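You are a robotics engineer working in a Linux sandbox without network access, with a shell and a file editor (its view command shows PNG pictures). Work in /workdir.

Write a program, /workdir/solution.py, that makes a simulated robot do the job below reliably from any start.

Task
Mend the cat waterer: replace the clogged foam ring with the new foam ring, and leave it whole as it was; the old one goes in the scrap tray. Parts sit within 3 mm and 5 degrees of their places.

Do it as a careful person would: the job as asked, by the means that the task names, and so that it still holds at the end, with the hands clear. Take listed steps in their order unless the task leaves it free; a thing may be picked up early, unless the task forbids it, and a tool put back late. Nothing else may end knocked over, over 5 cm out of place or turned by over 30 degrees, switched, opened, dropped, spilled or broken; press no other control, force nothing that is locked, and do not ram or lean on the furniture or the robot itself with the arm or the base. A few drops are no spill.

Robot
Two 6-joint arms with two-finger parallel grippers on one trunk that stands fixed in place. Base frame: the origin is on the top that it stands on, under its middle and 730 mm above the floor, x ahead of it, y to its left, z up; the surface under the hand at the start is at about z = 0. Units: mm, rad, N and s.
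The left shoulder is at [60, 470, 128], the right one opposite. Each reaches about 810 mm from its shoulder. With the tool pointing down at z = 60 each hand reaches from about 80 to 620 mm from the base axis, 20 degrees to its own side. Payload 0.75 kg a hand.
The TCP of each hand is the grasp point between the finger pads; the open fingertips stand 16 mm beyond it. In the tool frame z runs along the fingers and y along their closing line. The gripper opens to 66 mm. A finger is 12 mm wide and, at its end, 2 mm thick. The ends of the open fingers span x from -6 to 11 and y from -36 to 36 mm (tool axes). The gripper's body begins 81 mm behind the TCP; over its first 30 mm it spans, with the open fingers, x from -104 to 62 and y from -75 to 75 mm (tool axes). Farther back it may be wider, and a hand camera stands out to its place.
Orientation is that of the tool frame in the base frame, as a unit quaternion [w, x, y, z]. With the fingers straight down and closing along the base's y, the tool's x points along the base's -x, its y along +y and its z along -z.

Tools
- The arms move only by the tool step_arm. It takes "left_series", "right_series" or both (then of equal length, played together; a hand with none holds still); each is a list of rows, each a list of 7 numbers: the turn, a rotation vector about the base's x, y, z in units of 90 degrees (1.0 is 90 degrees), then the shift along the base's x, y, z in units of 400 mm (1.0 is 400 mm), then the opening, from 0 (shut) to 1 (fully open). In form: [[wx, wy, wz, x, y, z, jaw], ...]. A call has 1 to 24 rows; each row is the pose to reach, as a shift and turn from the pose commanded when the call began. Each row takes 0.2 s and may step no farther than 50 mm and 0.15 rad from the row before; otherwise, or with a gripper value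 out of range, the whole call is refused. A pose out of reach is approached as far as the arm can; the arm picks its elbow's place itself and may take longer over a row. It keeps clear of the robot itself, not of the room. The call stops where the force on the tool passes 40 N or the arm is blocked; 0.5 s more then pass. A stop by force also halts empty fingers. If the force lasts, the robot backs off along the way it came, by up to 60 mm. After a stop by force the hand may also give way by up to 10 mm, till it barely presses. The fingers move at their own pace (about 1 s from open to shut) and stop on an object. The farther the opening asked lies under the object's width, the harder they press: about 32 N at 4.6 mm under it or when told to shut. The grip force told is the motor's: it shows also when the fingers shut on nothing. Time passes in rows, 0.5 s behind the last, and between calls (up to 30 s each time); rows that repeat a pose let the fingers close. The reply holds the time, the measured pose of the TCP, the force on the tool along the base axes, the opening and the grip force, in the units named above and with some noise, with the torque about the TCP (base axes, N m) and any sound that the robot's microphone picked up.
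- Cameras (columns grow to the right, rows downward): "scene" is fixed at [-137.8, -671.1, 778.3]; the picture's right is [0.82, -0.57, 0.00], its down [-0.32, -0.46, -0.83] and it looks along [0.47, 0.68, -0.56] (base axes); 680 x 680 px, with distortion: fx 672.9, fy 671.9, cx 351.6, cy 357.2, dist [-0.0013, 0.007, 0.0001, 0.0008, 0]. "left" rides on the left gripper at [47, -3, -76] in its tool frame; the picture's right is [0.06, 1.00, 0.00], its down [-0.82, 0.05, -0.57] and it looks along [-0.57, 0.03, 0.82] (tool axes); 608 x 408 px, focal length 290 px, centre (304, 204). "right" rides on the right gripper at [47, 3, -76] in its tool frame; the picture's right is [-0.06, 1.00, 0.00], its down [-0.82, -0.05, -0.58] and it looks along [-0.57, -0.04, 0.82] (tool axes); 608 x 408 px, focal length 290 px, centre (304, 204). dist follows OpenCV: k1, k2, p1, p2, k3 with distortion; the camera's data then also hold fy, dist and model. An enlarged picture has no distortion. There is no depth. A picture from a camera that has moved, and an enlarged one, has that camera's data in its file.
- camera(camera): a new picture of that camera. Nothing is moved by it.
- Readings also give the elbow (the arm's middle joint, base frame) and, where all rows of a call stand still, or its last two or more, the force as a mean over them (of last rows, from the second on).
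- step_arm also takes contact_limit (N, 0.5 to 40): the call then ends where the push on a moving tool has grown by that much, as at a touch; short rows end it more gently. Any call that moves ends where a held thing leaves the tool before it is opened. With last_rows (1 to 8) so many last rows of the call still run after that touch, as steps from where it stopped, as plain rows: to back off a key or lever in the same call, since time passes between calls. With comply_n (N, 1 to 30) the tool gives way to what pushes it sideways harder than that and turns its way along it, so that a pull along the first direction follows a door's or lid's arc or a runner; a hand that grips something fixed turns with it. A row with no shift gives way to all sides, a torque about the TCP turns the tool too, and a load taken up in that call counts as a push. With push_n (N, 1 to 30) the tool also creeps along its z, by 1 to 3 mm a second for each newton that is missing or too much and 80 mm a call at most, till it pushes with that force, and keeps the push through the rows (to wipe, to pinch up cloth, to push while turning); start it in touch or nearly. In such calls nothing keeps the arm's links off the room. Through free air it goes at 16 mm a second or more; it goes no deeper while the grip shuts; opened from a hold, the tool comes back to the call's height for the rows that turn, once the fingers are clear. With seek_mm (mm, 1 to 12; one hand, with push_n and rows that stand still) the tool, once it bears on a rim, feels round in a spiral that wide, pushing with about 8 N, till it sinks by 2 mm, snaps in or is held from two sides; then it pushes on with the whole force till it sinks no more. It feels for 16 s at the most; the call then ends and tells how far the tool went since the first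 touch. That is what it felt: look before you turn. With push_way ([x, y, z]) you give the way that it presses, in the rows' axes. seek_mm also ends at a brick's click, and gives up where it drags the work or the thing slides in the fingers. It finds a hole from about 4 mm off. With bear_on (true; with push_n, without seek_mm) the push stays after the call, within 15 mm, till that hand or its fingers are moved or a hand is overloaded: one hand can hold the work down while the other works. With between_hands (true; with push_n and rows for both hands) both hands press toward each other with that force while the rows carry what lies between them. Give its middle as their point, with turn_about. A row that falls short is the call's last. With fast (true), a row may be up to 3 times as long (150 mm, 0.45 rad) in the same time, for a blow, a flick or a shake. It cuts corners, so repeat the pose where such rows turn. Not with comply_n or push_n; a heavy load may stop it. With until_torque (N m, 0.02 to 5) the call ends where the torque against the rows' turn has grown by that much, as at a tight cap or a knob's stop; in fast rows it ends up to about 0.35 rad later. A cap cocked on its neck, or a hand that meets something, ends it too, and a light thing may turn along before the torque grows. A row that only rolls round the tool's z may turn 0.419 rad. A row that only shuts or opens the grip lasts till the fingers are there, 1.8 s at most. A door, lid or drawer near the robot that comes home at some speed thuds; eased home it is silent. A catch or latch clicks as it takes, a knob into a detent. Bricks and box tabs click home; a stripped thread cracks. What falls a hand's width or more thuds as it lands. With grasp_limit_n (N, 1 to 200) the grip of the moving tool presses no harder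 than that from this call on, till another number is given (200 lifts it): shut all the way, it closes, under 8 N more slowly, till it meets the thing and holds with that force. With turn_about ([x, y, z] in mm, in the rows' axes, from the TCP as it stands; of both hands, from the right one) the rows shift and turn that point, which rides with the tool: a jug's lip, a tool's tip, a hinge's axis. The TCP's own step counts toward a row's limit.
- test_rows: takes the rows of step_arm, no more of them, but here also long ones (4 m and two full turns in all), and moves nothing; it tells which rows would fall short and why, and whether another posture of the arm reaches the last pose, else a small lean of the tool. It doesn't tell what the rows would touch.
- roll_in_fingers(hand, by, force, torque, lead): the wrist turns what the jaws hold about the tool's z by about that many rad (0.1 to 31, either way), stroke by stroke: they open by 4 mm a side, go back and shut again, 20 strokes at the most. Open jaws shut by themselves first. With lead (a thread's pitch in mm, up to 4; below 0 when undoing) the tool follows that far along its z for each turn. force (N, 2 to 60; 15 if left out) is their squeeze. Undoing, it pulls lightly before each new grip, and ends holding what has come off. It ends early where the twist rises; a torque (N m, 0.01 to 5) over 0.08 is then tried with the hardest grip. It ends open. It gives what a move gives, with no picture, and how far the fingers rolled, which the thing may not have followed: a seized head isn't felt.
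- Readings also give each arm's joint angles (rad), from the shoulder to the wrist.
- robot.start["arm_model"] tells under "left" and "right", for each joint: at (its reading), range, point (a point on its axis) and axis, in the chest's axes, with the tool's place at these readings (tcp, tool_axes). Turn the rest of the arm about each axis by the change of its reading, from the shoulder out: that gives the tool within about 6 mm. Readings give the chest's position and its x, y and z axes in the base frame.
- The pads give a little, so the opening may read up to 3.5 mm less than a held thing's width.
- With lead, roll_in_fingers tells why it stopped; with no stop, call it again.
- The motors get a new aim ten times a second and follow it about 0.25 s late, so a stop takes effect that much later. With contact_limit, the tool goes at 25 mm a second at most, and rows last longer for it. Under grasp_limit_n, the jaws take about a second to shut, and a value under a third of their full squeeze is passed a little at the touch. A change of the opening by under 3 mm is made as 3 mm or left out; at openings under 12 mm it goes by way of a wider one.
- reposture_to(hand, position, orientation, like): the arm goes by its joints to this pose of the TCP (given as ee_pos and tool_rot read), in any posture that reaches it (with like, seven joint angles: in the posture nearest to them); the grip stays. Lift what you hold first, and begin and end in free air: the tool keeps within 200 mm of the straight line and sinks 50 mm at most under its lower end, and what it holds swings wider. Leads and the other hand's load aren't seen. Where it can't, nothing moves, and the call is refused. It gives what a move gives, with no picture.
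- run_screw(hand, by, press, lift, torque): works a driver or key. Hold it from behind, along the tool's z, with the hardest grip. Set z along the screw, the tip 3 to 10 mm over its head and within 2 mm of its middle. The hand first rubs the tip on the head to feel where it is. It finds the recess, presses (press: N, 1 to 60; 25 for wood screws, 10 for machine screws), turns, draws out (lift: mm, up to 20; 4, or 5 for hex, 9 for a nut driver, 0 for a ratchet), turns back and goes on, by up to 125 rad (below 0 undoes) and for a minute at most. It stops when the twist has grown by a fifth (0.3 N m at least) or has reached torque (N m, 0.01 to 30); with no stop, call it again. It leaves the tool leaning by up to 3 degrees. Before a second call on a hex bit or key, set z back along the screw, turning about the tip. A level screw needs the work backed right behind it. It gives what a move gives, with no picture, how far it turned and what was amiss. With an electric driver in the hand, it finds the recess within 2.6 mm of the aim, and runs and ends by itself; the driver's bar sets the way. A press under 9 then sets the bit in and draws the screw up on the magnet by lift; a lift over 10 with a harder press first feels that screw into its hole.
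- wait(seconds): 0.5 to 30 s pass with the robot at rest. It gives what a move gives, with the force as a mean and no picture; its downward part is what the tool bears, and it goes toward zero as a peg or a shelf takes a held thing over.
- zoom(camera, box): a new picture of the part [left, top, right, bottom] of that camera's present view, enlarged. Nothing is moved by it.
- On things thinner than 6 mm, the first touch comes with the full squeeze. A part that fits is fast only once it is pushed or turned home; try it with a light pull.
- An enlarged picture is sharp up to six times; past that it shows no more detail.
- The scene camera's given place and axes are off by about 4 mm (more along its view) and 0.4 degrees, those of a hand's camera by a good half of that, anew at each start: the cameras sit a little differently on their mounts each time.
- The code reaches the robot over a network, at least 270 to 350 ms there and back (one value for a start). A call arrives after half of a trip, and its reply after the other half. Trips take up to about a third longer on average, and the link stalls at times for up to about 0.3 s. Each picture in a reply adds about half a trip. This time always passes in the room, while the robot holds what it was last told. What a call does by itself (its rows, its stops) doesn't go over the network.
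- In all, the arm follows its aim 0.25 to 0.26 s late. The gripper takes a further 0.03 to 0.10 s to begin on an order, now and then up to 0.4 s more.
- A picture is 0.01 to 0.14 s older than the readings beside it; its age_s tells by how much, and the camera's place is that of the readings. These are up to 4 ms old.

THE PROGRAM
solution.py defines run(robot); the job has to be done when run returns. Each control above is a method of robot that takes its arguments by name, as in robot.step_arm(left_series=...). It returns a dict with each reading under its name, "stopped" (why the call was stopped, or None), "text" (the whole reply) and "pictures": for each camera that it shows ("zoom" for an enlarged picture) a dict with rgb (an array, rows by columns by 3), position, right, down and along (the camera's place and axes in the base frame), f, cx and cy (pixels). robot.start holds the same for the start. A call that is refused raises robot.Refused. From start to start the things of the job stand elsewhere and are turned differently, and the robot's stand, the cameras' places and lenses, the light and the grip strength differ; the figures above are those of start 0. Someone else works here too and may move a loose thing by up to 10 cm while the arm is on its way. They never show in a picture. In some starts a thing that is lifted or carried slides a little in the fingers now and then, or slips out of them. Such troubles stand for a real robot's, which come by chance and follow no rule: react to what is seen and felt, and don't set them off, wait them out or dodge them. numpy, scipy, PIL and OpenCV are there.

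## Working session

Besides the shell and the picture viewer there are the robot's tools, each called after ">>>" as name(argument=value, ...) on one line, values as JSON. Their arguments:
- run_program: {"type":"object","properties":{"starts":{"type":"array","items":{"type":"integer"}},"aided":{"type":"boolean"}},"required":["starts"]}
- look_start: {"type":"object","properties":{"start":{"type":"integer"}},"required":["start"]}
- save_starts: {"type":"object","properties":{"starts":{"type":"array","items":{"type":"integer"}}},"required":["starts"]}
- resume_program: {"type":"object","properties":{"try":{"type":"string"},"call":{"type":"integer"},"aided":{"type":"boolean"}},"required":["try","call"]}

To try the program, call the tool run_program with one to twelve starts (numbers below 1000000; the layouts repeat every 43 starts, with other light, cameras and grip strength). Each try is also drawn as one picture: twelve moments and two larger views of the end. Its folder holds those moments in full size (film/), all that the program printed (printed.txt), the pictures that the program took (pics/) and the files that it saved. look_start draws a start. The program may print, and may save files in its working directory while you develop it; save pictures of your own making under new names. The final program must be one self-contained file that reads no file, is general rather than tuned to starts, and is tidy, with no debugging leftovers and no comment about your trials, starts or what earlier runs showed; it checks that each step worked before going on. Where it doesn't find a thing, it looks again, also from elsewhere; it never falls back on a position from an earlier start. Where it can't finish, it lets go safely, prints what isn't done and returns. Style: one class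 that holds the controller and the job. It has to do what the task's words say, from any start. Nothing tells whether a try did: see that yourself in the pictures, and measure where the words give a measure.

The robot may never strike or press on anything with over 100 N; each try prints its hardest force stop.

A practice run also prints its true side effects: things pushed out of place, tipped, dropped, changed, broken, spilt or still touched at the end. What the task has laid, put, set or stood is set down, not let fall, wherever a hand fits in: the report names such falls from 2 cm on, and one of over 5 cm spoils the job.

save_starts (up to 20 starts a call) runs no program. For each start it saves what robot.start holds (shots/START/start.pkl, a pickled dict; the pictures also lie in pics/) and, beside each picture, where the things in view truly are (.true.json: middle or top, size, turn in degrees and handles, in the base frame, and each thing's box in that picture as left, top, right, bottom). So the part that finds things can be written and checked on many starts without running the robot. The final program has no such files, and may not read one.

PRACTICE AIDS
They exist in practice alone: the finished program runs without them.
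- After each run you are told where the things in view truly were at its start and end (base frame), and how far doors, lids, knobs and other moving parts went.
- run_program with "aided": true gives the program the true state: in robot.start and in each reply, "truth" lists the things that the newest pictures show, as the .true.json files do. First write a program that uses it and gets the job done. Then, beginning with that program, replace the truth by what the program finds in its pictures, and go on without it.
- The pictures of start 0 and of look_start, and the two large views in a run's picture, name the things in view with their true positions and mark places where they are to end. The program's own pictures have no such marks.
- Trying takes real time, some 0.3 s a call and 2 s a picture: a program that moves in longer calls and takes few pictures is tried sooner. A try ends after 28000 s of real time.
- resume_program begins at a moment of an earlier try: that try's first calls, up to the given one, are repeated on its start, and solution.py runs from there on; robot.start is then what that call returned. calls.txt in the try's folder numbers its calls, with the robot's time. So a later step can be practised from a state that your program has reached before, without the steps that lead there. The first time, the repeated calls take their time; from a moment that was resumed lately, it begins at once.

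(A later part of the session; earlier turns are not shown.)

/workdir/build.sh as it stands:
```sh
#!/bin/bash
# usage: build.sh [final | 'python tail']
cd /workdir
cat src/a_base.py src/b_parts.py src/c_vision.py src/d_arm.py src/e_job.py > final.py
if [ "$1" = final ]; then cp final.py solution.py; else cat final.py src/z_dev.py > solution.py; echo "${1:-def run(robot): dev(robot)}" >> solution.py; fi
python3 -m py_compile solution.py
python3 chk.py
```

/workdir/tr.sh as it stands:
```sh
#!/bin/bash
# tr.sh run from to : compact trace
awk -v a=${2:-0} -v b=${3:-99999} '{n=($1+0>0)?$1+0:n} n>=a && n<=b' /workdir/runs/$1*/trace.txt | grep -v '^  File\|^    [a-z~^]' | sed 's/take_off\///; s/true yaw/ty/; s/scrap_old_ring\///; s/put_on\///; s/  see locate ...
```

```bash
cd /workdir && ./tr.sh 051_start76 150 175 | cut -c1-200; echo; ./tr.sh 051_start66 152 165 | cut -c1-200; echo;  ./tr.sh 051_start70 128 150 | cut -c1-200
```

```text
150 R take/grasp/travel [269. -107.5 81.8] F [-0.26, 0.51, 1.63] gap 65.9 0.0 
151 see new foam ring [268.9 -105.3 4.2] [-0.1 0.3 -0.3] q 0.80 
152 R take/grasp/settle [271.5 -105.1 66.4] F [0.17, 0.63, 1.55] gap 65.9 0.2 
153 R take/grasp/lower [273. -104.3 38.5] F [0.26, 0.97, 1.17] gap 65.9 0.0 
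154 R take/grasp/set_jaw [273.7 -105.2 38.3] F [0.27, 0.64, 1.63] gap 54.4 0.9 
156 R take/grasp/rise [272.3 -104.1 120.1] F [-0.04, -0.17, -0.07] gap 0.0 23.6 
!! The new foam ring slipped from the fingers.
157 L withdraw/set_jaw [288.1 305.2 309. ] F [-0.27, 0.01, -0.49] gap 65.9 0.0 
158 L withdraw/rise [288.8 304.9 308.3] F [-0.1, 0.42, 0.37] gap 65.9 0.0 
159 R withdraw/set_jaw [272.3 -104.1 120.1] F [-0.22, -0.32, 0.15] gap 19.9 0.0 
160 R withdraw/rise [272.9 -102.6 185.7] F [-0.27, -0.03, -2.03] gap 19.9 0.1 
161 R make_way_for/travel [317.8 -172.2 240.4] F [1.32, 1.37, -0.24] gap 65.5 0.0 
162 L find/travel [327.2 158.1 120.6] F [0.68, -0.39, 1.4] gap 65.9 0.0 
163 see waterer [367.4 159.1 7.8] [-0. 0. 0.1] q 0.62 
163 ref waterer [367.4 159.1 7.8] [-0. -0. 0.1] q 0.62 
163 see pump [366.6 159.1 9.1] [-0. 0.1 -0.1] q 0.62 
164 L take/make_way_for/travel [288.3 308.5 313.8] F [-0.02, 0.14, -2.19] gap 65.9 0.1 
165 R take/find/travel [227.1 -104.3 126. ] F [0.23, 0.48, 1.01] gap 65.5 0.0 
166 see new foam ring [268.2 -103.3 4.1] [-0.1 0.4 -0.1] q 0.81 
167 R take/grasp/travel [271.4 -104.1 79.2] F [0.21, 0.99, 1.08] gap 65.5 0.0 
168 see new foam ring [269.2 -103.3 3.9] [-0.1 0.3 -0.1] q 0.79 
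169 R take/grasp/settle [271.5 -104. 68.3] F [0.23, 0.73, 1.29] gap 65.5 0.1 
170 R take/grasp/lower [272.3 -103.1 39.9] F [0.21, 0.39, 1.55] gap 65.5 0.1 
171 R take/grasp/lower [272.2 -103.3 37.1] F [0.73, 1.2, 1.23] gap 65.5 0.0 
172 R take/grasp/set_jaw [271.8 -103.8 35.4] F [0.45, 0.46, 1.07] gap 52.9 0.8 
173 R take/grasp/rise [274.6 -103. 133.7] F [0.08, 0.25, -2.22] gap 52.9 1.0 
174 R take/put_aside/stand_at/set_down/travel [129.6 -50. 65.6] F [0.55, 0.55, 0.94] gap 52.9 0.8 
175 see new foam ring [127.7 -50.3 34. ] [-1. -0.8 0.2] q 0.56 
175 see new foam ring [127.7 -50.6 34. ] [-1.6 -0.8 5.6] q 0.58 

152 see new foam ring [318.7 -123.5 3.7] [-0.2 0.4 0.1] q 0.81 
153 R take/grasp/settle [319. -127.9 63.4] F [0.67, 0.62, 1.61] gap 65.9 0.1 
154 R take/grasp/settle [322.7 -124.6 68.3] F [-0.41, -0.62, -1.82] gap 65.9 0.1 
155 R take/grasp/lower [322.4 -123.2 36.9] F [0.53, 0.78, 1.48] gap 65.9 0.1 
156 R take/grasp/set_jaw [321.3 -123.5 34.8] F [0.08, -0.27, 1.06] gap 54.4 0.5 
158 R take/grasp/rise [323.3 -123.3 124.2] F [-0.67, -0.88, -0.32] gap 0.0 21.4 
!! The new foam ring slipped from the fingers.
159 L withdraw/set_jaw [289.3 303.8 313.7] F [0.67, -0.11, 0.67] gap 65.9 0.0 
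160 L withdraw/rise [289.4 302.9 313.6] F [0.74, -0.8, 2.15] gap 65.9 0.2 
161 R withdraw/set_jaw [322.9 -122.5 124.1] F [0.3, 0.25, 0.29] gap 20.2 0.1 
162 R withdraw/rise [323.6 -122.9 187.7] F [-0.37, -0.16, -2.28] gap 20.2 0.0 
163 R make_way_for/travel [316.3 -172.1 241.2] F [2.54, 2.44, 1.06] gap 65.9 0.1 
164 L find/travel [325.1 155.9 123.4] F [0.32, -0.07, 1.55] gap 65.9 0.0 
165 see waterer [366. 157.1 7.8] [0. -0. 0.] q 0.68 
165 ref waterer [366. 157.1 7.7] [0.1 -0. 0.1] q 0.68 
165 see pump [365.3 157.1 9. ] [0.2 0.1 -0. ] q 0.68 

128 see waterer [361.2 144.1 7.8] [0. 0.2 0.1] q 0.62 
128 ref waterer [361.1 144.1 7.8] [-0.1 0.3 0.2] q 0.60 
128 see clogged foam ring [361.4 144.1 7.2] [-0. 0.1 0. ] q 0.76 
129 L take/grasp/settle [364.1 144.8 70.5] F [0.26, -0.34, 1.63] gap 65.5 0.0 
130 L take/grasp/lower [364.7 143.7 40.2] F [0.56, -0.11, 1.36] gap 65.5 0.0 
131 L take/grasp/set_jaw [364.1 144.4 38.4] F [0.38, -0.2, 1.29] gap 55.8 0.8 
133 L take/grasp/rise [364.4 142.9 101.9] F [-0.68, 0.7, -0.31] gap 4.7 0.1 
!! The clogged foam ring slipped from the fingers.
134 L withdraw/set_jaw [364.4 142.9 101.9] F [-0.7, 1.0, -0.61] gap 24.8 0.0 
135 L withdraw/rise [366.9 141.5 184.1] F [0.14, 0.0, -2.22] gap 24.8 0.1 
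136 R withdraw/set_jaw [313.7 -184.4 248.8] F [0.25, -0.18, -0.02] gap 65.9 0.1 
137 R withdraw/rise [314.3 -184.1 249.1] F [0.05, -0.35, 0.86] gap 65.9 0.1 
138 L find_scrap_tray/travel [255.2 417.4 290.6] F [2.18, -0.78, 1.84] gap 65.9 0.0 
140 L take/find/travel [319.5 145.4 125.5] F [0.51, -0.21, 1.31] gap 65.9 0.0 
141 see waterer [361.5 143.9 7.8] [0. 0. 0.] q 0.61 
141 ref waterer [361.5 143.8 8. ] [0.1 0.2 0.1] q 0.61 
141 see clogged foam ring [361.1 144. 7.6] [-0.1 0.3 0. ] q 0.83 
142 L take/grasp/travel [364.4 144.3 87. ] F [0.07, -0.3, 1.45] gap 65.9 0.1 
143 see waterer [360.7 144.1 7.9] [-0.2 -0.1 0.4] q 0.60 
143 ref waterer [360.9 144. 7.9] [-0.2 0.1 0.4] q 0.61 
143 see clogged foam ring [360.7 144.4 7.2] [0. 0.2 0.1] q 0.75 
144 L take/grasp/settle [364.2 145.2 69.3] F [0.69, -0.71, 1.52] gap 65.9 0.1 
145 L take/grasp/lower [363.1 144.3 41.2] F [0.87, -0.36, 1.34] gap 65.9 0.0 
146 L take/grasp/set_jaw [362.5 144.4 39.5] F [0.29, -0.56, 1.42] gap 55.4 3.6 
148 L take/grasp/rise [364. 143.5 93.6] F [-0.82, 0.72, -0.18] gap 5.4 0.1 
!! The clogged foam ring slipped from the fingers.
149 L withdraw/set_jaw [364. 143.5 93.6] F [-0.75, 0.66, -0.22] gap 24.8 0.0 
150 L withdraw/rise [365.2 143. 185. ] F [0.38, -0.28, -2.18] gap 24.8 0.0 
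```

```bash
cd /workdir && ./build.sh && rm -rf src_053 && cp -r src src_053 && tail -5 solution.py
```

```text
            count[0] += 1
            if done[0] < count[0] <= done[0] + steps: att(*a)
        job.attempt = attempt; (body or WatererRepair.mend)(job)
    dev(robot, r, 0, go)
def run(robot): dev(robot)
```

>>> run_program(starts=[77,78,79,80,81,82,83,84,85,86,87,88])

```text
start 77: the program ran to its end; ended at 650 s after 289 calls; force stops 0; side effects: none; picture: runs/053_start77/film.png
truly, at the start (base frame, mm): new foam ring middle [250.0, -52.0, 25.0], turned 59.0 degrees; filter tray middle [360.0, 150.0, 77.0], turned -90.0 degrees; carbon filter middle [360.0, 150.0, 77.0], turned -90.0 degrees; steel top middle [360.0, 150.0, 91.0], turned -90.0 degrees; riser tube middle [360.0, 150.0, 90.0], turned -90.0 degrees; flower spout middle [360.0, 150.0, 131.0], turned -90.0 degrees; scrap top [310.0, 420.0, 13.0], turned -90.0 degrees; red shorts middle [304.0, -429.0, 34.0], its own corners (two of the hem, then the upper outer ends) [[258.0, -419.0, 1.0], [267.0, -548.0, 1.0], [371.0, -547.0, 5.0], [397.0, -399.0, 2.0]], the middle of its top edge [324.0, -505.0, 1.0], 18% lying open; scrap tray middle [310.0, 420.0, 22.0], turned -90.0 degrees; waterer basin middle [360.0, 150.0, 44.0], turned -90.0 degrees; grey project board middle [360.0, 150.0, 5.0], turned -90.0 degrees; address label middle [240.0, 660.0, 77.0], turned -90.0 degrees; cat waterer leaflet middle [657.0, 150.0, 133.0], turned -90.0 degrees; label feeder middle [266.0, 660.0, 40.0], turned -90.0 degrees
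truly, at the end (base frame, mm): filter tray middle [359.0, 152.0, 77.0], turned -90.0 degrees; carbon filter middle [360.0, 151.0, 77.0], turned -90.0 degrees; steel top middle [360.0, 151.0, 91.0], turned -90.0 degrees; flower spout middle [359.0, 151.0, 131.0], turned -90.0 degrees; clogged foam ring middle [309.0, 421.0, 29.0], turned -91.0 degrees; scrap top [310.0, 420.0, 13.0], turned -90.0 degrees; red shorts middle [304.0, -429.0, 34.0], its own corners (two of the hem, then the upper outer ends) [[258.0, -419.0, 1.0], [267.0, -548.0, 1.0], [371.0, -547.0, 5.0], [397.0, -399.0, 2.0]], the middle of its top edge [324.0, -505.0, 1.0], 18% lying open; scrap tray middle [310.0, 420.0, 22.0], turned -90.0 degrees; waterer basin middle [359.0, 151.0, 44.0], turned -90.0 degrees; grey project board middle [360.0, 150.0, 5.0], turned -90.0 degrees; address label middle [240.0, 660.0, 77.0], turned -90.0 degrees; cat waterer leaflet middle [657.0, 150.0, 133.0], turned -90.0 degrees; label feeder middle [266.0, 660.0, 40.0], turned -90.0 degrees
The waterer is mended.
calls 289 time 649.8

start 78: the program ran to its end; ended at 741 s after 329 calls; force stops 0; side effects: none; picture: runs/053_start78/film.png
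truly, at the start (base frame, mm): new foam ring middle [249.0, -135.0, 25.0], turned -17.0 degrees; filter tray middle [360.0, 150.0, 77.0], turned -90.0 degrees; steel top middle [360.0, 150.0, 91.0], turned -90.0 degrees; flower spout middle [360.0, 150.0, 131.0], turned -90.0 degrees; scrap top [310.0, 420.0, 13.0], turned -90.0 degrees; scrap tray middle [310.0, 420.0, 22.0], turned -90.0 degrees; red shorts middle [304.0, -429.0, 34.0], its own corners (two of the hem, then the upper outer ends) [[258.0, -419.0, 1.0], [267.0, -548.0, 1.0], [371.0, -547.0, 5.0], [397.0, -399.0, 2.0]], the middle of its top edge [324.0, -505.0, 1.0], 18% lying open; address label middle [240.0, 660.0, 77.0], turned -90.0 degrees; label feeder middle [266.0, 660.0, 40.0], turned -90.0 degrees; waterer basin middle [360.0, 150.0, 44.0], turned -90.0 degrees; grey project board middle [360.0, 150.0, 5.0], turned -90.0 degrees; toy fish middle [97.0, 615.0, 13.0], turned -5.0 degrees; cat waterer leaflet middle [657.0, 150.0, 133.0], turned -90.0 degrees
truly, at the end (base frame, mm): filter tray middle [360.0, 150.0, 77.0], turned -91.0 degrees; carbon filter middle [360.0, 150.0, 77.0], turned -90.0 degrees; steel top middle [361.0, 150.0, 91.0], turned -90.0 degrees; flower spout middle [360.0, 150.0, 131.0], turned -89.0 degrees; clogged foam ring middle [309.0, 420.0, 29.0], turned -93.0 degrees; scrap top [310.0, 420.0, 13.0], turned -90.0 degrees; scrap tray middle [310.0, 420.0, 22.0], turned -90.0 degrees; red shorts middle [304.0, -429.0, 34.0], its own corners (two of the hem, then the upper outer ends) [[258.0, -419.0, 1.0], [267.0, -548.0, 1.0], [371.0, -547.0, 5.0], [397.0, -399.0, 2.0]], the middle of its top edge [324.0, -505.0, 1.0], 18% lying open; address label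 middle [240.0, 660.0, 77.0], turned -90.0 degrees; label feeder middle [266.0, 660.0, 40.0], turned -90.0 degrees; waterer basin middle [360.0, 150.0, 44.0], turned -92.0 degrees; grey project board middle [360.0, 150.0, 5.0], turned -90.0 degrees; toy fish middle [97.0, 615.0, 13.0], turned -5.0 degrees
The waterer is mended.
calls 329 time 740.7

start 79: the program ran to its end; ended at 736 s after 327 calls; force stops 0; side effects: none; picture: runs/053_start79/film.png
truly, at the start (base frame, mm): new foam ring middle [236.0, -106.0, 25.0], turned -122.0 degrees; filter tray middle [360.0, 150.0, 77.0], turned -90.0 degrees; steel top middle [360.0, 150.0, 91.0], turned -90.0 degrees; flower spout middle [360.0, 150.0, 131.0], turned -90.0 degrees; scrap top [310.0, 420.0, 13.0], turned -90.0 degrees; scrap tray middle [310.0, 420.0, 22.0], turned -90.0 degrees; red shorts middle [304.0, -429.0, 34.0], its own corners (two of the hem, then the upper outer ends) [[258.0, -419.0, 1.0], [267.0, -548.0, 1.0], [371.0, -547.0, 5.0], [397.0, -399.0, 2.0]], the middle of its top edge [324.0, -505.0, 1.0], 18% lying open; waterer basin middle [360.0, 150.0, 44.0], turned -90.0 degrees; address label middle [240.0, 660.0, 77.0], turned -90.0 degrees; grey project board middle [360.0, 150.0, 5.0], turned -90.0 degrees; label feeder middle [266.0, 660.0, 40.0], turned -90.0 degrees; cat waterer leaflet middle [657.0, 150.0, 133.0], turned -90.0 degrees; toy fish middle [97.0, 615.0, 13.0], turned -5.0 degrees
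truly, at the end (base frame, mm): filter tray middle [361.0, 150.0, 77.0], turned -90.0 degrees; carbon filter middle [361.0, 150.0, 77.0], turned -90.0 degrees; steel top middle [362.0, 150.0, 91.0], turned -90.0 degrees; flower spout middle [361.0, 150.0, 131.0], turned -89.0 degrees; clogged foam ring middle [309.0, 419.0, 29.0], turned -92.0 degrees; scrap top [310.0, 420.0, 13.0], turned -90.0 degrees; scrap tray middle [310.0, 420.0, 22.0], turned -90.0 degrees; red shorts middle [304.0, -429.0, 34.0], its own corners (two of the hem, then the upper outer ends) [[258.0, -419.0, 1.0], [267.0, -548.0, 1.0], [371.0, -547.0, 5.0], [397.0, -399.0, 2.0]], the middle of its top edge [324.0, -505.0, 1.0], 18% lying open; waterer basin middle [361.0, 150.0, 44.0], turned -90.0 degrees; address label middle [240.0, 660.0, 77.0], turned -90.0 degrees; grey project board middle [360.0, 150.0, 5.0], turned -90.0 degrees; label feeder middle [266.0, 660.0, 40.0], turned -90.0 degrees; cat waterer leaflet middle [657.0, 150.0, 133.0], turned -90.0 degrees; toy fish middle [97.0, 615.0, 13.0], turned -5.0 degrees
The new foam ring is no longer where it was.
The waterer is mended.
calls 327 time 735.7

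start 80: the program ran to its end; ended at 652 s after 290 calls; force stops 0; side effects: none; picture: runs/053_start80/film.png
truly, at the start (base frame, mm): new foam ring middle [224.0, -85.0, 25.0], turned 117.0 degrees; filter tray middle [360.0, 200.0, 77.0], turned -90.0 degrees; carbon filter middle [360.0, 200.0, 77.0], turned -90.0 degrees; steel top middle [360.0, 200.0, 91.0], turned -90.0 degrees; riser tube middle [360.0, 200.0, 90.0], turned -90.0 degrees; flower spout middle [360.0, 200.0, 131.0], turned -90.0 degrees; scrap top [310.0, 470.0, 13.0], turned -90.0 degrees; scrap tray middle [310.0, 470.0, 22.0], turned -90.0 degrees; red shorts middle [304.0, -379.0, 34.0], its own corners (two of the hem, then the upper outer ends) [[258.0, -369.0, 1.0], [267.0, -498.0, 1.0], [371.0, -497.0, 5.0], [397.0, -349.0, 2.0]], the middle of its top edge [324.0, -455.0, 1.0], 18% lying open; address label middle [240.0, 710.0, 77.0], turned -90.0 degrees; waterer basin middle [360.0, 200.0, 44.0], turned -90.0 degrees; label feeder middle [266.0, 710.0, 40.0], turned -90.0 degrees; grey project board middle [360.0, 200.0, 5.0], turned -90.0 degrees; toy fish middle [97.0, 665.0, 13.0], turned -5.0 degrees
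truly, at the end (base frame, mm): filter tray middle [361.0, 200.0, 77.0], turned -90.0 degrees; carbon filter middle [361.0, 200.0, 77.0], turned -90.0 degrees; steel top middle [362.0, 199.0, 91.0], turned -90.0 degrees; flower spout middle [361.0, 200.0, 131.0], turned -90.0 degrees; clogged foam ring middle [311.0, 468.0, 29.0], turned -91.0 degrees; scrap top [310.0, 470.0, 13.0], turned -90.0 degrees; scrap tray middle [310.0, 470.0, 22.0], turned -90.0 degrees; red shorts middle [304.0, -379.0, 34.0], its own corners (two of the hem, then the upper outer ends) [[258.0, -369.0, 1.0], [267.0, -498.0, 1.0], [371.0, -497.0, 5.0], [397.0, -349.0, 2.0]], the middle of its top edge [324.0, -455.0, 1.0], 18% lying open; address label middle [240.0, 710.0, 77.0], turned -90.0 degrees; waterer basin middle [361.0, 200.0, 44.0], turned -91.0 degrees; label feeder middle [266.0, 710.0, 40.0], turned -90.0 degrees; grey project board middle [360.0, 200.0, 5.0], turned -90.0 degrees; toy fish middle [97.0, 665.0, 13.0], turned -5.0 degrees
The waterer is mended.
calls 290 time 651.4

start 81: the program ran to its end; ended at 682 s after 304 calls; force stops 0; side effects: none; picture: runs/053_start81/film.png
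truly, at the start (base frame, mm): new foam ring middle [224.0, -37.0, 25.0], turned 133.0 degrees; filter tray middle [360.0, 150.0, 77.0], turned -90.0 degrees; carbon filter middle [360.0, 150.0, 77.0], turned -90.0 degrees; steel top middle [360.0, 150.0, 91.0], turned -90.0 degrees; riser tube middle [360.0, 150.0, 90.0], turned -90.0 degrees; flower spout middle [360.0, 150.0, 131.0], turned -90.0 degrees; scrap top [310.0, 420.0, 13.0], turned -90.0 degrees; red shorts middle [304.0, -429.0, 34.0], its own corners (two of the hem, then the upper outer ends) [[258.0, -419.0, 1.0], [267.0, -548.0, 1.0], [371.0, -547.0, 5.0], [397.0, -399.0, 2.0]], the middle of its top edge [324.0, -505.0, 1.0], 18% lying open; scrap tray middle [310.0, 420.0, 22.0], turned -90.0 degrees; address label middle [240.0, 660.0, 77.0], turned -90.0 degrees; label feeder middle [266.0, 660.0, 40.0], turned -90.0 degrees; waterer basin middle [360.0, 150.0, 44.0], turned -90.0 degrees; grey project board middle [360.0, 150.0, 5.0], turned -90.0 degrees; toy fish middle [97.0, 615.0, 13.0], turned -5.0 degrees
truly, at the end (base frame, mm): filter tray middle [361.0, 152.0, 77.0], turned -88.0 degrees; carbon filter middle [362.0, 152.0, 77.0], turned -90.0 degrees; steel top middle [363.0, 153.0, 91.0], turned -90.0 degrees; flower spout middle [361.0, 152.0, 131.0], turned -90.0 degrees; clogged foam ring middle [311.0, 421.0, 29.0], turned -91.0 degrees; scrap top [310.0, 420.0, 13.0], turned -90.0 degrees; red shorts middle [304.0, -429.0, 34.0], its own corners (two of the hem, then the upper outer ends) [[258.0, -419.0, 1.0], [267.0, -548.0, 1.0], [371.0, -547.0, 5.0], [397.0, -399.0, 2.0]], the middle of its top edge [324.0, -505.0, 1.0], 18% lying open; scrap tray middle [310.0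, 420.0, 22.0], turned -90.0 degrees; address label middle [240.0, 660.0, 77.0], turned -90.0 degrees; label feeder middle [266.0, 660.0, 40.0], turned -90.0 degrees; waterer basin middle [361.0, 152.0, 44.0], turned -91.0 degrees; grey project board middle [360.0, 150.0, 5.0], turned -90.0 degrees; toy fish middle [97.0, 615.0, 13.0], turned -5.0 degrees
The steel top slipped from the fingers.
The new foam ring is no longer where it was.
The waterer is mended.
calls 304 time 682.1

start 82: the program ran to its end; ended at 678 s after 302 calls; force stops 0; side effects: none; picture: runs/053_start82/film.png
truly, at the start (base frame, mm): new foam ring middle [286.0, -26.0, 25.0], turned 176.0 degrees; filter tray middle [360.0, 150.0, 77.0], turned -90.0 degrees; carbon filter middle [360.0, 150.0, 77.0], turned -90.0 degrees; steel top middle [360.0, 150.0, 91.0], turned -90.0 degrees; riser tube middle [360.0, 150.0, 90.0], turned -90.0 degrees; flower spout middle [360.0, 150.0, 131.0], turned -90.0 degrees; scrap top [310.0, 420.0, 13.0], turned -90.0 degrees; scrap tray middle [310.0, 420.0, 22.0], turned -90.0 degrees; red shorts middle [304.0, -429.0, 34.0], its own corners (two of the hem, then the upper outer ends) [[258.0, -419.0, 1.0], [267.0, -548.0, 1.0], [371.0, -547.0, 5.0], [397.0, -399.0, 2.0]], the middle of its top edge [324.0, -505.0, 1.0], 18% lying open; address label middle [240.0, 660.0, 77.0], turned -90.0 degrees; waterer basin middle [360.0, 150.0, 44.0], turned -90.0 degrees; label feeder middle [266.0, 660.0, 40.0], turned -90.0 degrees; grey project board middle [360.0, 150.0, 5.0], turned -90.0 degrees; toy fish middle [97.0, 615.0, 13.0], turned -5.0 degrees; treat box middle [98.0, 705.0, 18.0], turned -87.0 degrees; pate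 can middle [-5.0, 615.0, 17.0], turned -90.0 degrees
truly, at the end (base frame, mm): filter tray middle [362.0, 149.0, 77.0], turned -90.0 degrees; carbon filter middle [362.0, 149.0, 77.0], turned -90.0 degrees; steel top middle [363.0, 149.0, 91.0], turned -90.0 degrees; flower spout middle [361.0, 149.0, 131.0], turned -90.0 degrees; clogged foam ring middle [310.0, 420.0, 29.0], turned -95.0 degrees; scrap top [310.0, 420.0, 13.0], turned -90.0 degrees; scrap tray middle [310.0, 420.0, 22.0], turned -90.0 degrees; red shorts middle [304.0, -429.0, 34.0], its own corners (two of the hem, then the upper outer ends) [[258.0, -419.0, 1.0], [267.0, -548.0, 1.0], [371.0, -547.0, 5.0], [397.0, -399.0, 2.0]], the middle of its top edge [324.0, -505.0, 1.0], 18% lying open; waterer basin middle [361.0, 149.0, 44.0], turned -91.0 degrees; address label middle [240.0, 660.0, 77.0], turned -90.0 degrees; label feeder middle [266.0, 660.0, 40.0], turned -90.0 degrees; grey project board middle [360.0, 150.0, 5.0], turned -90.0 degrees; toy fish middle [97.0, 615.0, 13.0], turned -5.0 degrees
The clogged foam ring slipped from the fingers.
The waterer is mended.
calls 302 time 677.8

start 83: the program ran to its end; ended at 525 s after 218 calls; force stops 0; side effects: none; picture: runs/053_start83/film.png
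truly, at the start (base frame, mm): new foam ring middle [255.0, 15.0, 25.0], turned 154.0 degrees; filter tray middle [360.0, 150.0, 77.0], turned -90.0 degrees; steel top middle [360.0, 150.0, 91.0], turned -90.0 degrees; riser tube middle [360.0, 150.0, 90.0], turned -90.0 degrees; flower spout middle [360.0, 150.0, 131.0], turned -90.0 degrees; scrap top [310.0, 420.0, 13.0], turned -90.0 degrees; scrap tray middle [310.0, 420.0, 22.0], turned -90.0 degrees; red shorts middle [304.0, -429.0, 34.0], its own corners (two of the hem, then the upper outer ends) [[258.0, -419.0, 1.0], [267.0, -548.0, 1.0], [371.0, -547.0, 5.0], [397.0, -399.0, 2.0]], the middle of its top edge [324.0, -505.0, 1.0], 18% lying open; address label middle [240.0, 660.0, 77.0], turned -90.0 degrees; waterer basin middle [360.0, 150.0, 44.0], turned -90.0 degrees; label feeder middle [266.0, 660.0, 40.0], turned -90.0 degrees; grey project board middle [360.0, 150.0, 5.0], turned -90.0 degrees; toy fish middle [97.0, 615.0, 13.0], turned -5.0 degrees; pate can middle [-5.0, 615.0, 17.0], turned -90.0 degrees; treat box middle [98.0, 705.0, 18.0], turned -87.0 degrees
truly, at the end (base frame, mm): new foam ring middle [255.0, 15.0, 25.0], turned 154.0 degrees; filter tray middle [233.0, 276.0, 27.0], turned -90.0 degrees; carbon filter middle [101.0, 173.0, 14.0], turned -90.0 degrees; steel top middle [457.0, 316.0, 27.0], turned -89.0 degrees; cordless pump middle [360.0, 150.0, 38.0], turned -90.0 degrees; riser tube middle [453.0, 576.0, 17.0], turned -154.0 degrees; flower spout middle [441.0, 472.0, 23.0], turned -90.0 degrees; clogged foam ring middle [360.0, 150.0, 31.0], turned -90.0 degrees; scrap top [310.0, 420.0, 13.0], turned -90.0 degrees; scrap tray middle [310.0, 420.0,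 22.0], turned -90.0 degrees; red shorts middle [304.0, -429.0, 34.0], its own corners (two of the hem, then the upper outer ends) [[258.0, -419.0, 1.0], [267.0, -548.0, 1.0], [371.0, -547.0, 5.0], [397.0, -399.0, 2.0]], the middle of its top edge [324.0, -505.0, 1.0], 18% lying open; waterer basin middle [360.0, 150.0, 44.0], turned -90.0 degrees; address label middle [240.0, 660.0, 77.0], turned -90.0 degrees; grey project board middle [360.0, 150.0, 5.0], turned -90.0 degrees; label feeder middle [266.0, 660.0, 40.0], turned -90.0 degrees; toy fish middle [97.0, 615.0, 13.0], turned -5.0 degrees
truly, parts that move: small brown carton back top flap turns from 90 (shut) to 0 (open) degrees: 0 at the start, 0 to 0 on the way, 0 at the end; small brown carton right wall turns from 90 (shut) to 0 (open) degrees: 2 at the start, 2 to 2 on the way, 2 at the end; small brown carton back wall turns from 90 (shut) to 0 (open) degrees: 178 at the start, 178 to 178 on the way, 178 at the end; small brown carton right top flap turns from 90 (shut) to 0 (open) degrees: -0 at the start, -0 to -0 on the way, -0 at the end
The riser tube slipped from the fingers.
The riser tube has fallen over.
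The fingers met something on their way round the riser tube.
The riser tube has fallen over.
The fingers met something on their way round the riser tube.
The riser tube has fallen over.
The fingers met something on their way round the riser tube.
The riser tube has fallen over.
The fingers met something on their way round the riser tube.
The riser tube has fallen over.
The fingers met something on their way round the riser tube.
Stopped, since a step failed again and again. Not done: take off the riser tube; put the clogged foam ring in the scrap tray; see that the pump sits; put on the new foam ring; put on the riser tube; put on the filter tray; put on the carbon filter; put on the steel top; put on the flower spout; take the hands clear.
calls 218 time 524.6

start 84: the program ran to its end; ended at 668 s after 297 calls; force stops 0; side effects: none; picture: runs/053_start84/film.png
truly, at the start (base frame, mm): new foam ring middle [250.0, -82.0, 25.0], turned 126.0 degrees; filter tray middle [360.0, 150.0, 77.0], turned -90.0 degrees; steel top middle [360.0, 150.0, 91.0], turned -90.0 degrees; flower spout middle [360.0, 150.0, 131.0], turned -90.0 degrees; scrap top [310.0, 420.0, 13.0], turned -90.0 degrees; red shorts middle [304.0, -429.0, 34.0], its own corners (two of the hem, then the upper outer ends) [[258.0, -419.0, 1.0], [267.0, -548.0, 1.0], [371.0, -547.0, 5.0], [397.0, -399.0, 2.0]], the middle of its top edge [324.0, -505.0, 1.0], 18% lying open; scrap tray middle [310.0, 420.0, 22.0], turned -90.0 degrees; address label middle [240.0, 660.0, 77.0], turned -90.0 degrees; label feeder middle [266.0, 660.0, 40.0], turned -90.0 degrees; waterer basin middle [360.0, 150.0, 44.0], turned -90.0 degrees; toy fish middle [97.0, 615.0,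 13.0], turned -5.0 degrees; grey project board middle [360.0, 150.0, 5.0], turned -90.0 degrees
truly, at the end (base frame, mm): filter tray middle [360.0, 149.0, 77.0], turned -90.0 degrees; carbon filter middle [360.0, 150.0, 77.0], turned -84.0 degrees; steel top middle [361.0, 150.0, 91.0], turned -90.0 degrees; flower spout middle [360.0, 150.0, 131.0], turned -90.0 degrees; clogged foam ring middle [312.0, 419.0, 29.0], turned -89.0 degrees; scrap top [310.0, 420.0, 13.0], turned -90.0 degrees; red shorts middle [304.0, -429.0, 34.0], its own corners (two of the hem, then the upper outer ends) [[258.0, -419.0, 1.0], [267.0, -548.0, 1.0], [371.0, -547.0, 5.0], [397.0, -399.0, 2.0]], the middle of its top edge [324.0, -505.0, 1.0], 18% lying open; scrap tray middle [310.0, 420.0, 22.0], turned -90.0 degrees; address label middle [240.0, 660.0, 77.0], turned -90.0 degrees; label feeder middle [266.0, 660.0, 40.0], turned -90.0 degrees; waterer basin middle [360.0, 150.0, 44.0], turned -90.0 degrees; toy fish middle [97.0, 615.0, 13.0], turned -5.0 degrees; grey project board middle [360.0, 150.0, 5.0], turned -90.0 degrees
truly, parts that move: small brown carton back wall turns from 90 (shut) to 0 (open) degrees: 178 at the start, 178 to 178 on the way, 178 at the end
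The waterer is mended.
calls 297 time 667.8

start 85: the program ran to its end; ended at 782 s after 343 calls; force stops 0; side effects: none; picture: runs/053_start85/film.png
truly, at the start (base frame, mm): new foam ring middle [277.0, -59.0, 25.0], turned 25.0 degrees; filter tray middle [360.0, 150.0, 77.0], turned -90.0 degrees; carbon filter middle [360.0, 150.0, 77.0], turned -90.0 degrees; steel top middle [360.0, 150.0, 91.0], turned -90.0 degrees; riser tube middle [360.0, 150.0, 90.0], turned -90.0 degrees; flower spout middle [360.0, 150.0, 131.0], turned -90.0 degrees; scrap top [310.0, 420.0, 13.0], turned -90.0 degrees; red shorts middle [304.0, -429.0, 34.0], its own corners (two of the hem, then the upper outer ends) [[258.0, -419.0, 1.0], [267.0, -548.0, 1.0], [371.0, -547.0, 5.0], [397.0, -399.0, 2.0]], the middle of its top edge [324.0, -505.0, 1.0], 18% lying open; waterer basin middle [360.0, 150.0, 44.0], turned -90.0 degrees; scrap tray middle [310.0, 420.0, 22.0], turned -90.0 degrees; grey project board middle [360.0, 150.0, 5.0], turned -90.0 degrees; cat waterer leaflet middle [657.0, 150.0, 133.0], turned -90.0 degrees
truly, at the end (base frame, mm): filter tray middle [360.0, 150.0, 77.0], turned -90.0 degrees; carbon filter middle [360.0, 150.0, 77.0], turned -90.0 degrees; steel top middle [361.0, 149.0, 91.0], turned -90.0 degrees; flower spout middle [361.0, 150.0, 131.0], turned -90.0 degrees; clogged foam ring middle [309.0, 416.0, 29.0], turned -90.0 degrees; scrap top [310.0, 420.0, 13.0], turned -90.0 degrees; red shorts middle [304.0, -429.0, 34.0], its own corners (two of the hem, then the upper outer ends) [[258.0, -419.0, 1.0], [267.0, -548.0, 1.0], [371.0, -547.0, 5.0], [397.0, -399.0, 2.0]], the middle of its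 top edge [324.0, -505.0, 1.0], 18% lying open; waterer basin middle [361.0, 150.0, 44.0], turned -90.0 degrees; scrap tray middle [310.0, 420.0, 22.0], turned -90.0 degrees; grey project board middle [360.0, 150.0, 5.0], turned -90.0 degrees; cat waterer leaflet middle [657.0, 150.0, 133.0], turned -90.0 degrees
The carbon filter has turned as it was let go.
The waterer is mended.
calls 343 time 781.4

start 86: the program ran to its end; ended at 671 s after 291 calls; force stops 0; side effects: none; picture: runs/053_start86/film.png
truly, at the start (base frame, mm): new foam ring middle [234.0, -57.0, 25.0], turned 121.0 degrees; filter tray middle [360.0, 150.0, 77.0], turned -90.0 degrees; steel top middle [360.0, 150.0, 91.0], turned -90.0 degrees; flower spout middle [360.0, 150.0, 131.0], turned -90.0 degrees; scrap top [310.0, 420.0, 13.0], turned -90.0 degrees; scrap tray middle [310.0, 420.0, 22.0], turned -90.0 degrees; red shorts middle [304.0, -429.0, 34.0], its own corners (two of the hem, then the upper outer ends) [[258.0, -419.0, 1.0], [267.0, -548.0, 1.0], [371.0, -547.0, 5.0], [397.0, -399.0, 2.0]], the middle of its top edge [324.0, -505.0, 1.0], 18% lying open; waterer basin middle [360.0, 150.0, 44.0], turned -90.0 degrees; address label middle [240.0, 660.0, 77.0], turned -90.0 degrees; label feeder middle [266.0, 660.0, 40.0], turned -90.0 degrees; grey project board middle [360.0, 150.0, 5.0], turned -90.0 degrees; cat waterer leaflet middle [657.0, 150.0, 133.0], turned -90.0 degrees; toy fish middle [97.0, 615.0, 13.0], turned -5.0 degrees
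truly, at the end (base frame, mm): filter tray middle [361.0, 150.0, 77.0], turned -89.0 degrees; carbon filter middle [361.0, 150.0, 77.0], turned -90.0 degrees; steel top middle [361.0, 149.0, 91.0], turned -90.0 degrees; flower spout middle [360.0, 150.0, 131.0], turned -90.0 degrees; clogged foam ring middle [311.0, 420.0, 29.0], turned -94.0 degrees; scrap top [310.0, 420.0, 13.0], turned -90.0 degrees; scrap tray middle [310.0, 420.0, 22.0], turned -90.0 degrees; red shorts middle [304.0, -429.0, 34.0], its own corners (two of the hem, then the upper outer ends) [[258.0, -419.0, 1.0], [267.0, -548.0, 1.0], [371.0, -547.0, 5.0], [397.0, -399.0, 2.0]], the middle of its top edge [324.0, -505.0, 1.0], 18% lying open; waterer basin middle [360.0, 150.0, 44.0], turned -91.0 degrees; address label middle [240.0, 660.0, 77.0], turned -90.0 degrees; grey project board middle [360.0, 150.0, 5.0], turned -90.0 degrees; label feeder middle [266.0, 660.0, 40.0], turned -90.0 degrees; cat waterer leaflet middle [657.0, 150.0, 133.0], turned -90.0 degrees
truly, parts that move: small brown carton back wall turns from 90 (shut) to 0 (open) degrees: 178 at the start, 178 to 178 on the way, 178 at the end
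The waterer is mended.
calls 291 time 670.7

start 87: the program ran to its end; ended at 629 s after 270 calls; force stops 0; side effects: none; picture: runs/053_start87/film.png
truly, at the start (base frame, mm): new foam ring middle [261.0, -11.0, 25.0], turned -179.0 degrees; filter tray middle [360.0, 200.0, 77.0], turned -90.0 degrees; carbon filter middle [360.0, 200.0, 77.0], turned -90.0 degrees; steel top middle [360.0, 200.0, 91.0], turned -90.0 degrees; riser tube middle [360.0, 200.0, 90.0], turned -90.0 degrees; flower spout middle [360.0, 200.0, 131.0], turned -90.0 degrees; scrap top [310.0, 470.0, 13.0], turned -90.0 degrees; waterer basin middle [360.0, 200.0, 44.0], turned -90.0 degrees; red shorts middle [304.0, -379.0, 34.0], its own corners (two of the hem, then the upper outer ends) [[258.0, -369.0, 1.0], [267.0, -498.0, 1.0], [371.0, -497.0, 5.0], [397.0, -349.0, 2.0]], the middle of its top edge [324.0, -455.0, 1.0], 18% lying open; grey project board middle [360.0, 200.0, 5.0], turned -90.0 degrees; scrap tray middle [310.0, 470.0, 22.0], turned -90.0 degrees; cat waterer leaflet middle [657.0, 200.0, 133.0], turned -90.0 degrees
truly, at the end (base frame, mm): filter tray middle [361.0, 199.0, 77.0], turned -90.0 degrees; carbon filter middle [361.0, 199.0, 77.0], turned -90.0 degrees; steel top middle [361.0, 199.0, 91.0], turned -90.0 degrees; flower spout middle [361.0, 200.0, 131.0], turned -90.0 degrees; clogged foam ring middle [310.0, 470.0, 29.0], turned -90.0 degrees; scrap top [310.0, 470.0, 13.0], turned -90.0 degrees; red shorts middle [304.0, -379.0, 34.0], its own corners (two of the hem, then the upper outer ends) [[258.0, -369.0, 1.0], [267.0, -498.0, 1.0], [371.0, -497.0, 5.0], [397.0, -349.0, 2.0]], the middle of its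 top edge [324.0, -455.0, 1.0], 18% lying open; waterer basin middle [361.0, 200.0, 44.0], turned -90.0 degrees; grey project board middle [360.0, 200.0, 5.0], turned -90.0 degrees; scrap tray middle [310.0, 470.0, 22.0], turned -90.0 degrees
The filter tray slipped from the fingers.
The waterer is mended.
calls 270 time 628.3

start 88: the program ran to its end; ended at 725 s after 322 calls; force stops 0; side effects: none; picture: runs/053_start88/film.png
truly, at the start (base frame, mm): new foam ring middle [229.0, -66.0, 25.0], turned 131.0 degrees; filter tray middle [360.0, 150.0, 77.0], turned -90.0 degrees; carbon filter middle [360.0, 150.0, 77.0], turned -90.0 degrees; steel top middle [360.0, 150.0, 91.0], turned -90.0 degrees; riser tube middle [360.0, 150.0, 90.0], turned -90.0 degrees; flower spout middle [360.0, 150.0, 131.0], turned -90.0 degrees; scrap top [310.0, 420.0, 13.0], turned -90.0 degrees; scrap tray middle [310.0, 420.0, 22.0], turned -90.0 degrees; red shorts middle [304.0, -429.0, 34.0], its own corners (two of the hem, then the upper outer ends) [[258.0, -419.0, 1.0], [267.0, -548.0, 1.0], [371.0, -547.0, 5.0], [397.0, -399.0, 2.0]], the middle of its top edge [324.0, -505.0, 1.0], 18% lying open; waterer basin middle [360.0, 150.0, 44.0], turned -90.0 degrees; grey project board middle [360.0, 150.0, 5.0], turned -90.0 degrees; cat waterer leaflet middle [657.0, 150.0, 133.0], turned -90.0 degrees; label feeder middle [266.0, 660.0, 40.0], turned -90.0 degrees
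truly, at the end (base frame, mm): filter tray middle [360.0, 150.0, 77.0], turned -89.0 degrees; carbon filter middle [360.0, 150.0, 77.0], turned -90.0 degrees; steel top middle [360.0, 150.0, 91.0], turned -90.0 degrees; flower spout middle [360.0, 150.0, 131.0], turned -90.0 degrees; clogged foam ring middle [308.0, 419.0, 29.0], turned -91.0 degrees; scrap top [310.0, 420.0, 13.0], turned -90.0 degrees; scrap tray middle [310.0, 420.0, 22.0], turned -90.0 degrees; red shorts middle [304.0, -429.0, 34.0], its own corners (two of the hem, then the upper outer ends) [[258.0, -419.0, 1.0], [267.0, -548.0, 1.0], [371.0, -547.0, 5.0], [397.0, -399.0, 2.0]], the middle of its top edge [324.0, -505.0, 1.0], 18% lying open; waterer basin middle [360.0, 150.0, 44.0], turned -90.0 degrees; grey project board middle [360.0, 150.0, 5.0], turned -90.0 degrees; cat waterer leaflet middle [657.0, 150.0, 133.0], turned -90.0 degrees; label feeder middle [266.0, 660.0, 40.0], turned -90.0 degrees
truly, parts that move: small brown carton back wall turns from 90 (shut) to 0 (open) degrees: 178 at the start, 178 to 178 on the way, 178 at the end
The new foam ring is no longer where it was.
The waterer is mended.
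calls 322 time 725.2
```

```bash
cd /workdir && ./tr.sh 053_start83 100 160 | cut -c1-190; ls runs/053_start83/pics | tail -40 | tr '\n' ' '
```

```text
100 L put_aside/stand_at/set_down/lower [228.7 280.5 39.8] F [-0.6, -0.5, 6.7] gap 30.4 33.3 row 6: touch
101 L put_aside/stand_at/set_down/release/set_jaw [228.7 280.4 39.8] F [-0.75, 0.74, 0.57] gap 52.1 0.0 
102 L put_aside/stand_at/set_down/release/rise [228.3 281.6 92.3] F [-0.05, -0.35, -2.59] gap 52.1 0.0 
103 see filter tray [226.6 279.8 -41. ] [-0.1 0.2 9.3] q 0.86 
104 L take/find/travel [315.3 150.1 202. ] F [-2.4, 2.76, -1.85] gap 66.0 0.0 
105 see waterer [354.7 153.7 8. ] [-0.1 0.1 0. ] q 0.68 
105 ref waterer [354.7 153.7 8. ] [-0.1 0.2 0. ] q 0.68 
105 see riser tube [354.5 153.6 8.2] [-0.1 0.2 -0. ] q 0.71 
106 R take/grasp/hold_down/set_jaw [302.2 -176.9 254.4] F [0.65, 0.62, 0.68] gap 0.0 25.9 
107 R take/grasp/hold_down [354.2 76.8 98.9] F [-2.05, -3.08, 1.11] gap 0.0 25.8 
108 R take/grasp/hold_down/lower [355.1 77.8 92.4] F [0.7, 1.2, 4.3] gap 0.0 25.9 row 7: touch
109 R take/grasp/hold_down/bear_down/load [354.8 76.6 92.1] F [1.91, 3.7, 24.5] gap 0.0 26.3 
110 L take/grasp/travel [358. 157. 165.2] F [0.42, -0.56, 1.37] gap 66.0 0.1 
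111 see waterer [354.3 154. 7.7] [0. 0.2 0.1] q 0.68 
111 ref waterer [354.3 154. 7.7] [0. 0.2 0.1] q 0.70 
111 see riser tube [354.2 153.9 7.5] [-0. 0.3 -0. ] q 0.76 
112 L take/grasp/settle [356.2 153.7 144.4] F [0.31, -0.44, 1.51] gap 36.0 0.0 
113 L take/grasp/settle [357.5 153.4 144. ] F [-0.86, 0.32, -0.16] gap 36.0 0.2 
114 L take/grasp/lower [359. 153.2 116.1] F [0.41, -0.26, 1.33] gap 36.0 0.1 
115 L take/grasp/settle [358.3 153.8 115.9] F [0.95, -0.83, 0.82] gap 36.0 0.1 
116 L take/grasp/set_jaw [357.3 154.2 115.1] F [2.08, -2.53, 1.31] gap 14.5 33.3 
117 L take/grasp/pull_loose/load [357.3 154.3 115.5] F [1.7, -1.66, -5.7] gap 14.5 32.9 
118 L take/grasp/pull_loose/load [357.3 154.3 115.6] F [0.28, 0.46, -13.81] gap 14.5 33.2 
119 L take/grasp/pull_loose/load [360.1 151.2 137.1] F [0.66, -0.17, -3.58] gap 14.5 33.2 heard: pop
120 see riser tube [356.2 149.3 30.1] [-0.8 0.5 -1. ] q 0.72 
121 L take/grasp/rise [358.5 153.9 193.1] F [-3.58, 3.18, -1.96] gap 14.5 32.6 
122 R take/grasp/let_up/load [354.3 76.2 92.1] F [0.02, -0.74, 1.75] gap 0.0 25.4 
123 R take/grasp/let_up [352.5 74.8 108. ] F [-0.05, 0.17, -1.73] gap 0.0 25.6 
124 R take/grasp/let_up/make_way_for/travel [306.6 -174. 252.4] F [2.64, 2.21, 1.05] gap 66.0 0.0 
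126 L put_aside/stand_at/set_down/travel [406.6 629.4 143.8] F [0.5, 0.78, 1.27] gap 14.5 32.8 
127 see riser tube [403.5 624.9 37.2] [-2.3 -0.2 -1. ] q 0.76 
128 L put_aside/stand_at/set_down [407.9 630.7 118.4] F [0.31, 0.06, 1.09] gap 14.5 32.9 
130 L put_aside/stand_at/set_down/lower [408.2 630.6 103. ] F [-0.55, -0.12, -0.27] gap 0.0 25.9 
!! The riser tube slipped from the fingers.
131 L withdraw/set_jaw [408.2 630.6 103. ] F [-0.45, -0.17, -0.38] gap 20.1 0.1 
132 L withdraw/rise [408.4 631.4 184.8] F [0.16, 0.02, -2.11] gap 20.1 0.1 
133 R withdraw/set_jaw [306.5 -173.9 252.5] F [0.77, 0.31, 0.97] gap 66.0 0.0 
134 R withdraw/rise [307. -173. 252.7] F [-1.21, -1.18, -0.02] gap 66.0 0.0 
135 L take/find/travel [365.6 630.6 166.4] F [1.96, 0.79, 1.23] gap 65.7 0.0 
136 see riser tube [393.3 616.8 -30.3] [0.1 0.1 -0.9] q 0.11 
136 see riser tube [397.6 619.2 -36.7] [2. -0.3 -0.9] q 0.14 
136 see riser tube [311. 689.8 -30.1] [0.1 0.3 -1. ] q 0.41 
136 see riser tube [310.9 690.6 -31.9] [0.2 0.4 -0.9] q 0.41 
137 L take/find/travel [336.1 631.3 252.5] F [0.28, -0.19, -2.3] gap 65.7 0.0 
138 see riser tube [396.9 615.1 -29.9] [-0.1 0. -0.9] q 0.17 
138 see riser tube [400.8 612.9 -32.4] [-1.2 -1.3 -1. ] q 0.19 
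138 see riser tube [428.4 581.7 -30.1] [-0.3 -0. -0.9] q 0.22 
138 see riser tube [451.4 583. -43. ] [1.6 -6.8 -1.3] q 0.37 
139 L take/find/travel [334.5 710.2 225.8] F [-2.38, -2.47, -1.81] gap 65.7 0.1 
140 see riser tube [402. 615.7 -30.1] [0.1 -0.1 -0.9] q 0.17 
140 see riser tube [403.4 616.8 -30.5] [0.7 -0.9 -0.9] q 0.19 
140 see riser tube [324.2 630.2 -30.1] [0.1 0.1 -0.9] q 0.22 
140 see riser tube [316.1 626.6 -35.6] [0.1 -3.1 -1. ] q 0.28 
141 L take/find/travel [335.5 548.3 233.6] F [3.53, 1.04, 1.45] gap 65.7 0.1 
142 see riser tube [412.7 622.9 -30.1] [0.1 -0.2 -0.9] q 0.11 
142 see riser tube [417.5 629.5 -35. ] [3. -1.4 -0.9] q 0.21 
142 see riser tube [311.1 655.3 -30.3] [0. -0.4 -0.9] q 0.27 
142 see riser tube [313.2 655.1 -29.3] [-0.1 -1.9 -0.8] q 0.31 
143 L take/find/travel [235.4 630.6 268.6] F [0.4, 0.02, -2.58] gap 65.7 0.0 
144 see riser tube [411.6 618.5 -30.5] [-0. -0.1 -0.9] q 0.12 
144 see riser tube [378.7 618.1 -36.5] [1.7 3.1 -0.9] q 0.17 
144 see riser tube [275.9 617.6 -30. ] [-0.3 0. -0.8] q 0.22 
144 see riser tube [274.7 617. -31.5] [-0.7 1. -0.9] q 0.22 
144 locate_fallen riser tube [(array([447.9, 579.6, 11.8]), 104), (array([352.4, 615.6, 20.1]), 95), (array([392.7, 611.4, 47.7]), 84)] None
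145 L take/find/sight_fallen/travel [448.2 566.7 69.8] F [0.59, -0.48, 1.28] gap 65.7 0.0 
146 see riser tube [377.5 612.8 40.9] [24.5 48.9 17.6] q 0.74 
!! The riser tube has fallen over.
147 L take/stand_up/grasp/travel [472. 564.7 52.6] F [0.21, 0.21, 0.8] gap 65.7 0.2 
148 see riser tube [379.4 615.4 30.2] [25.8 49.1 5. ] q 0.61 
149 L take/stand_up/grasp/travel [474.4 566.4 47.3] F [0.7, 0.27, 0.98] gap 65.7 0.0 
150 see riser tube [378.9 615.8 29.2] [26. 49.4 -6.6] q 0.63 
151 L take/stand_up/grasp/settle [473.7 565.5 32.8] F [1.04, 0.13, 1.11] gap 35.6 0.1 
152 L take/stand_up/grasp/lower [474.7 565.3 18.6] F [-1.02, -0.64, 10.78] gap 35.6 0.0 row 8: touch
153 L take/stand_up/grasp/lower [474.8 565.4 18.4] F [1.15, -1.52, 12.24] gap 36.0 0.2 
154 L take/stand_up/grasp/lower [474.7 565.2 18.6] F [1.3, -1.7, 5.4] gap 35.6 0.1 row 3: touch
!! The fingers met something on their way round the riser tube.
155 L withdraw/set_jaw [474.4 565.5 18.9] F [-2.49, -0.4, 0.66] gap 55.4 0.1 
156 L withdraw/rise [478. 565.7 185.4] F [-0.55, -0.14, -1.79] gap 55.4 0.0 
157 R withdraw/set_jaw [306.7 -172.8 252.8] F [0.56, 0.43, 0.84] gap 66.0 0.0 
158 R withdraw/rise [306.7 -172.8 252.8] F [-0.79, -0.38, -0.68] gap 66.0 0.0 
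159 L take/find/travel [430.2 567.5 99.1] F [0.28, 0.09, 1.35] gap 65.3 0.2 
160 see riser tube [377. 613.3 40.6] [24.6 49. -5.2] q 0.73 
!! The riser tube has fallen over.
168_left.json 168_left.png 171_left.json 171_left.png 173_left.json 173_left.png 176_left.json 176_left.png 178_left.json 178_left.png 181_left.json 181_left.png 183_left.json 183_left.png 185_left.json 185_left.png 196_left.json 196_left.png 198_left.json 198_left.png 200_left.json 200_left.png 210_left.json 210_left.png 212_left.json 212_left.png 214_left.json 214_left.png 224_left.json 224_left.png 226_left.json 226_left.png 228_left.json 228_left.png 239_left.json 239_left.png 241_left.json 241_left.png 244_left.json 244_left.png 
```

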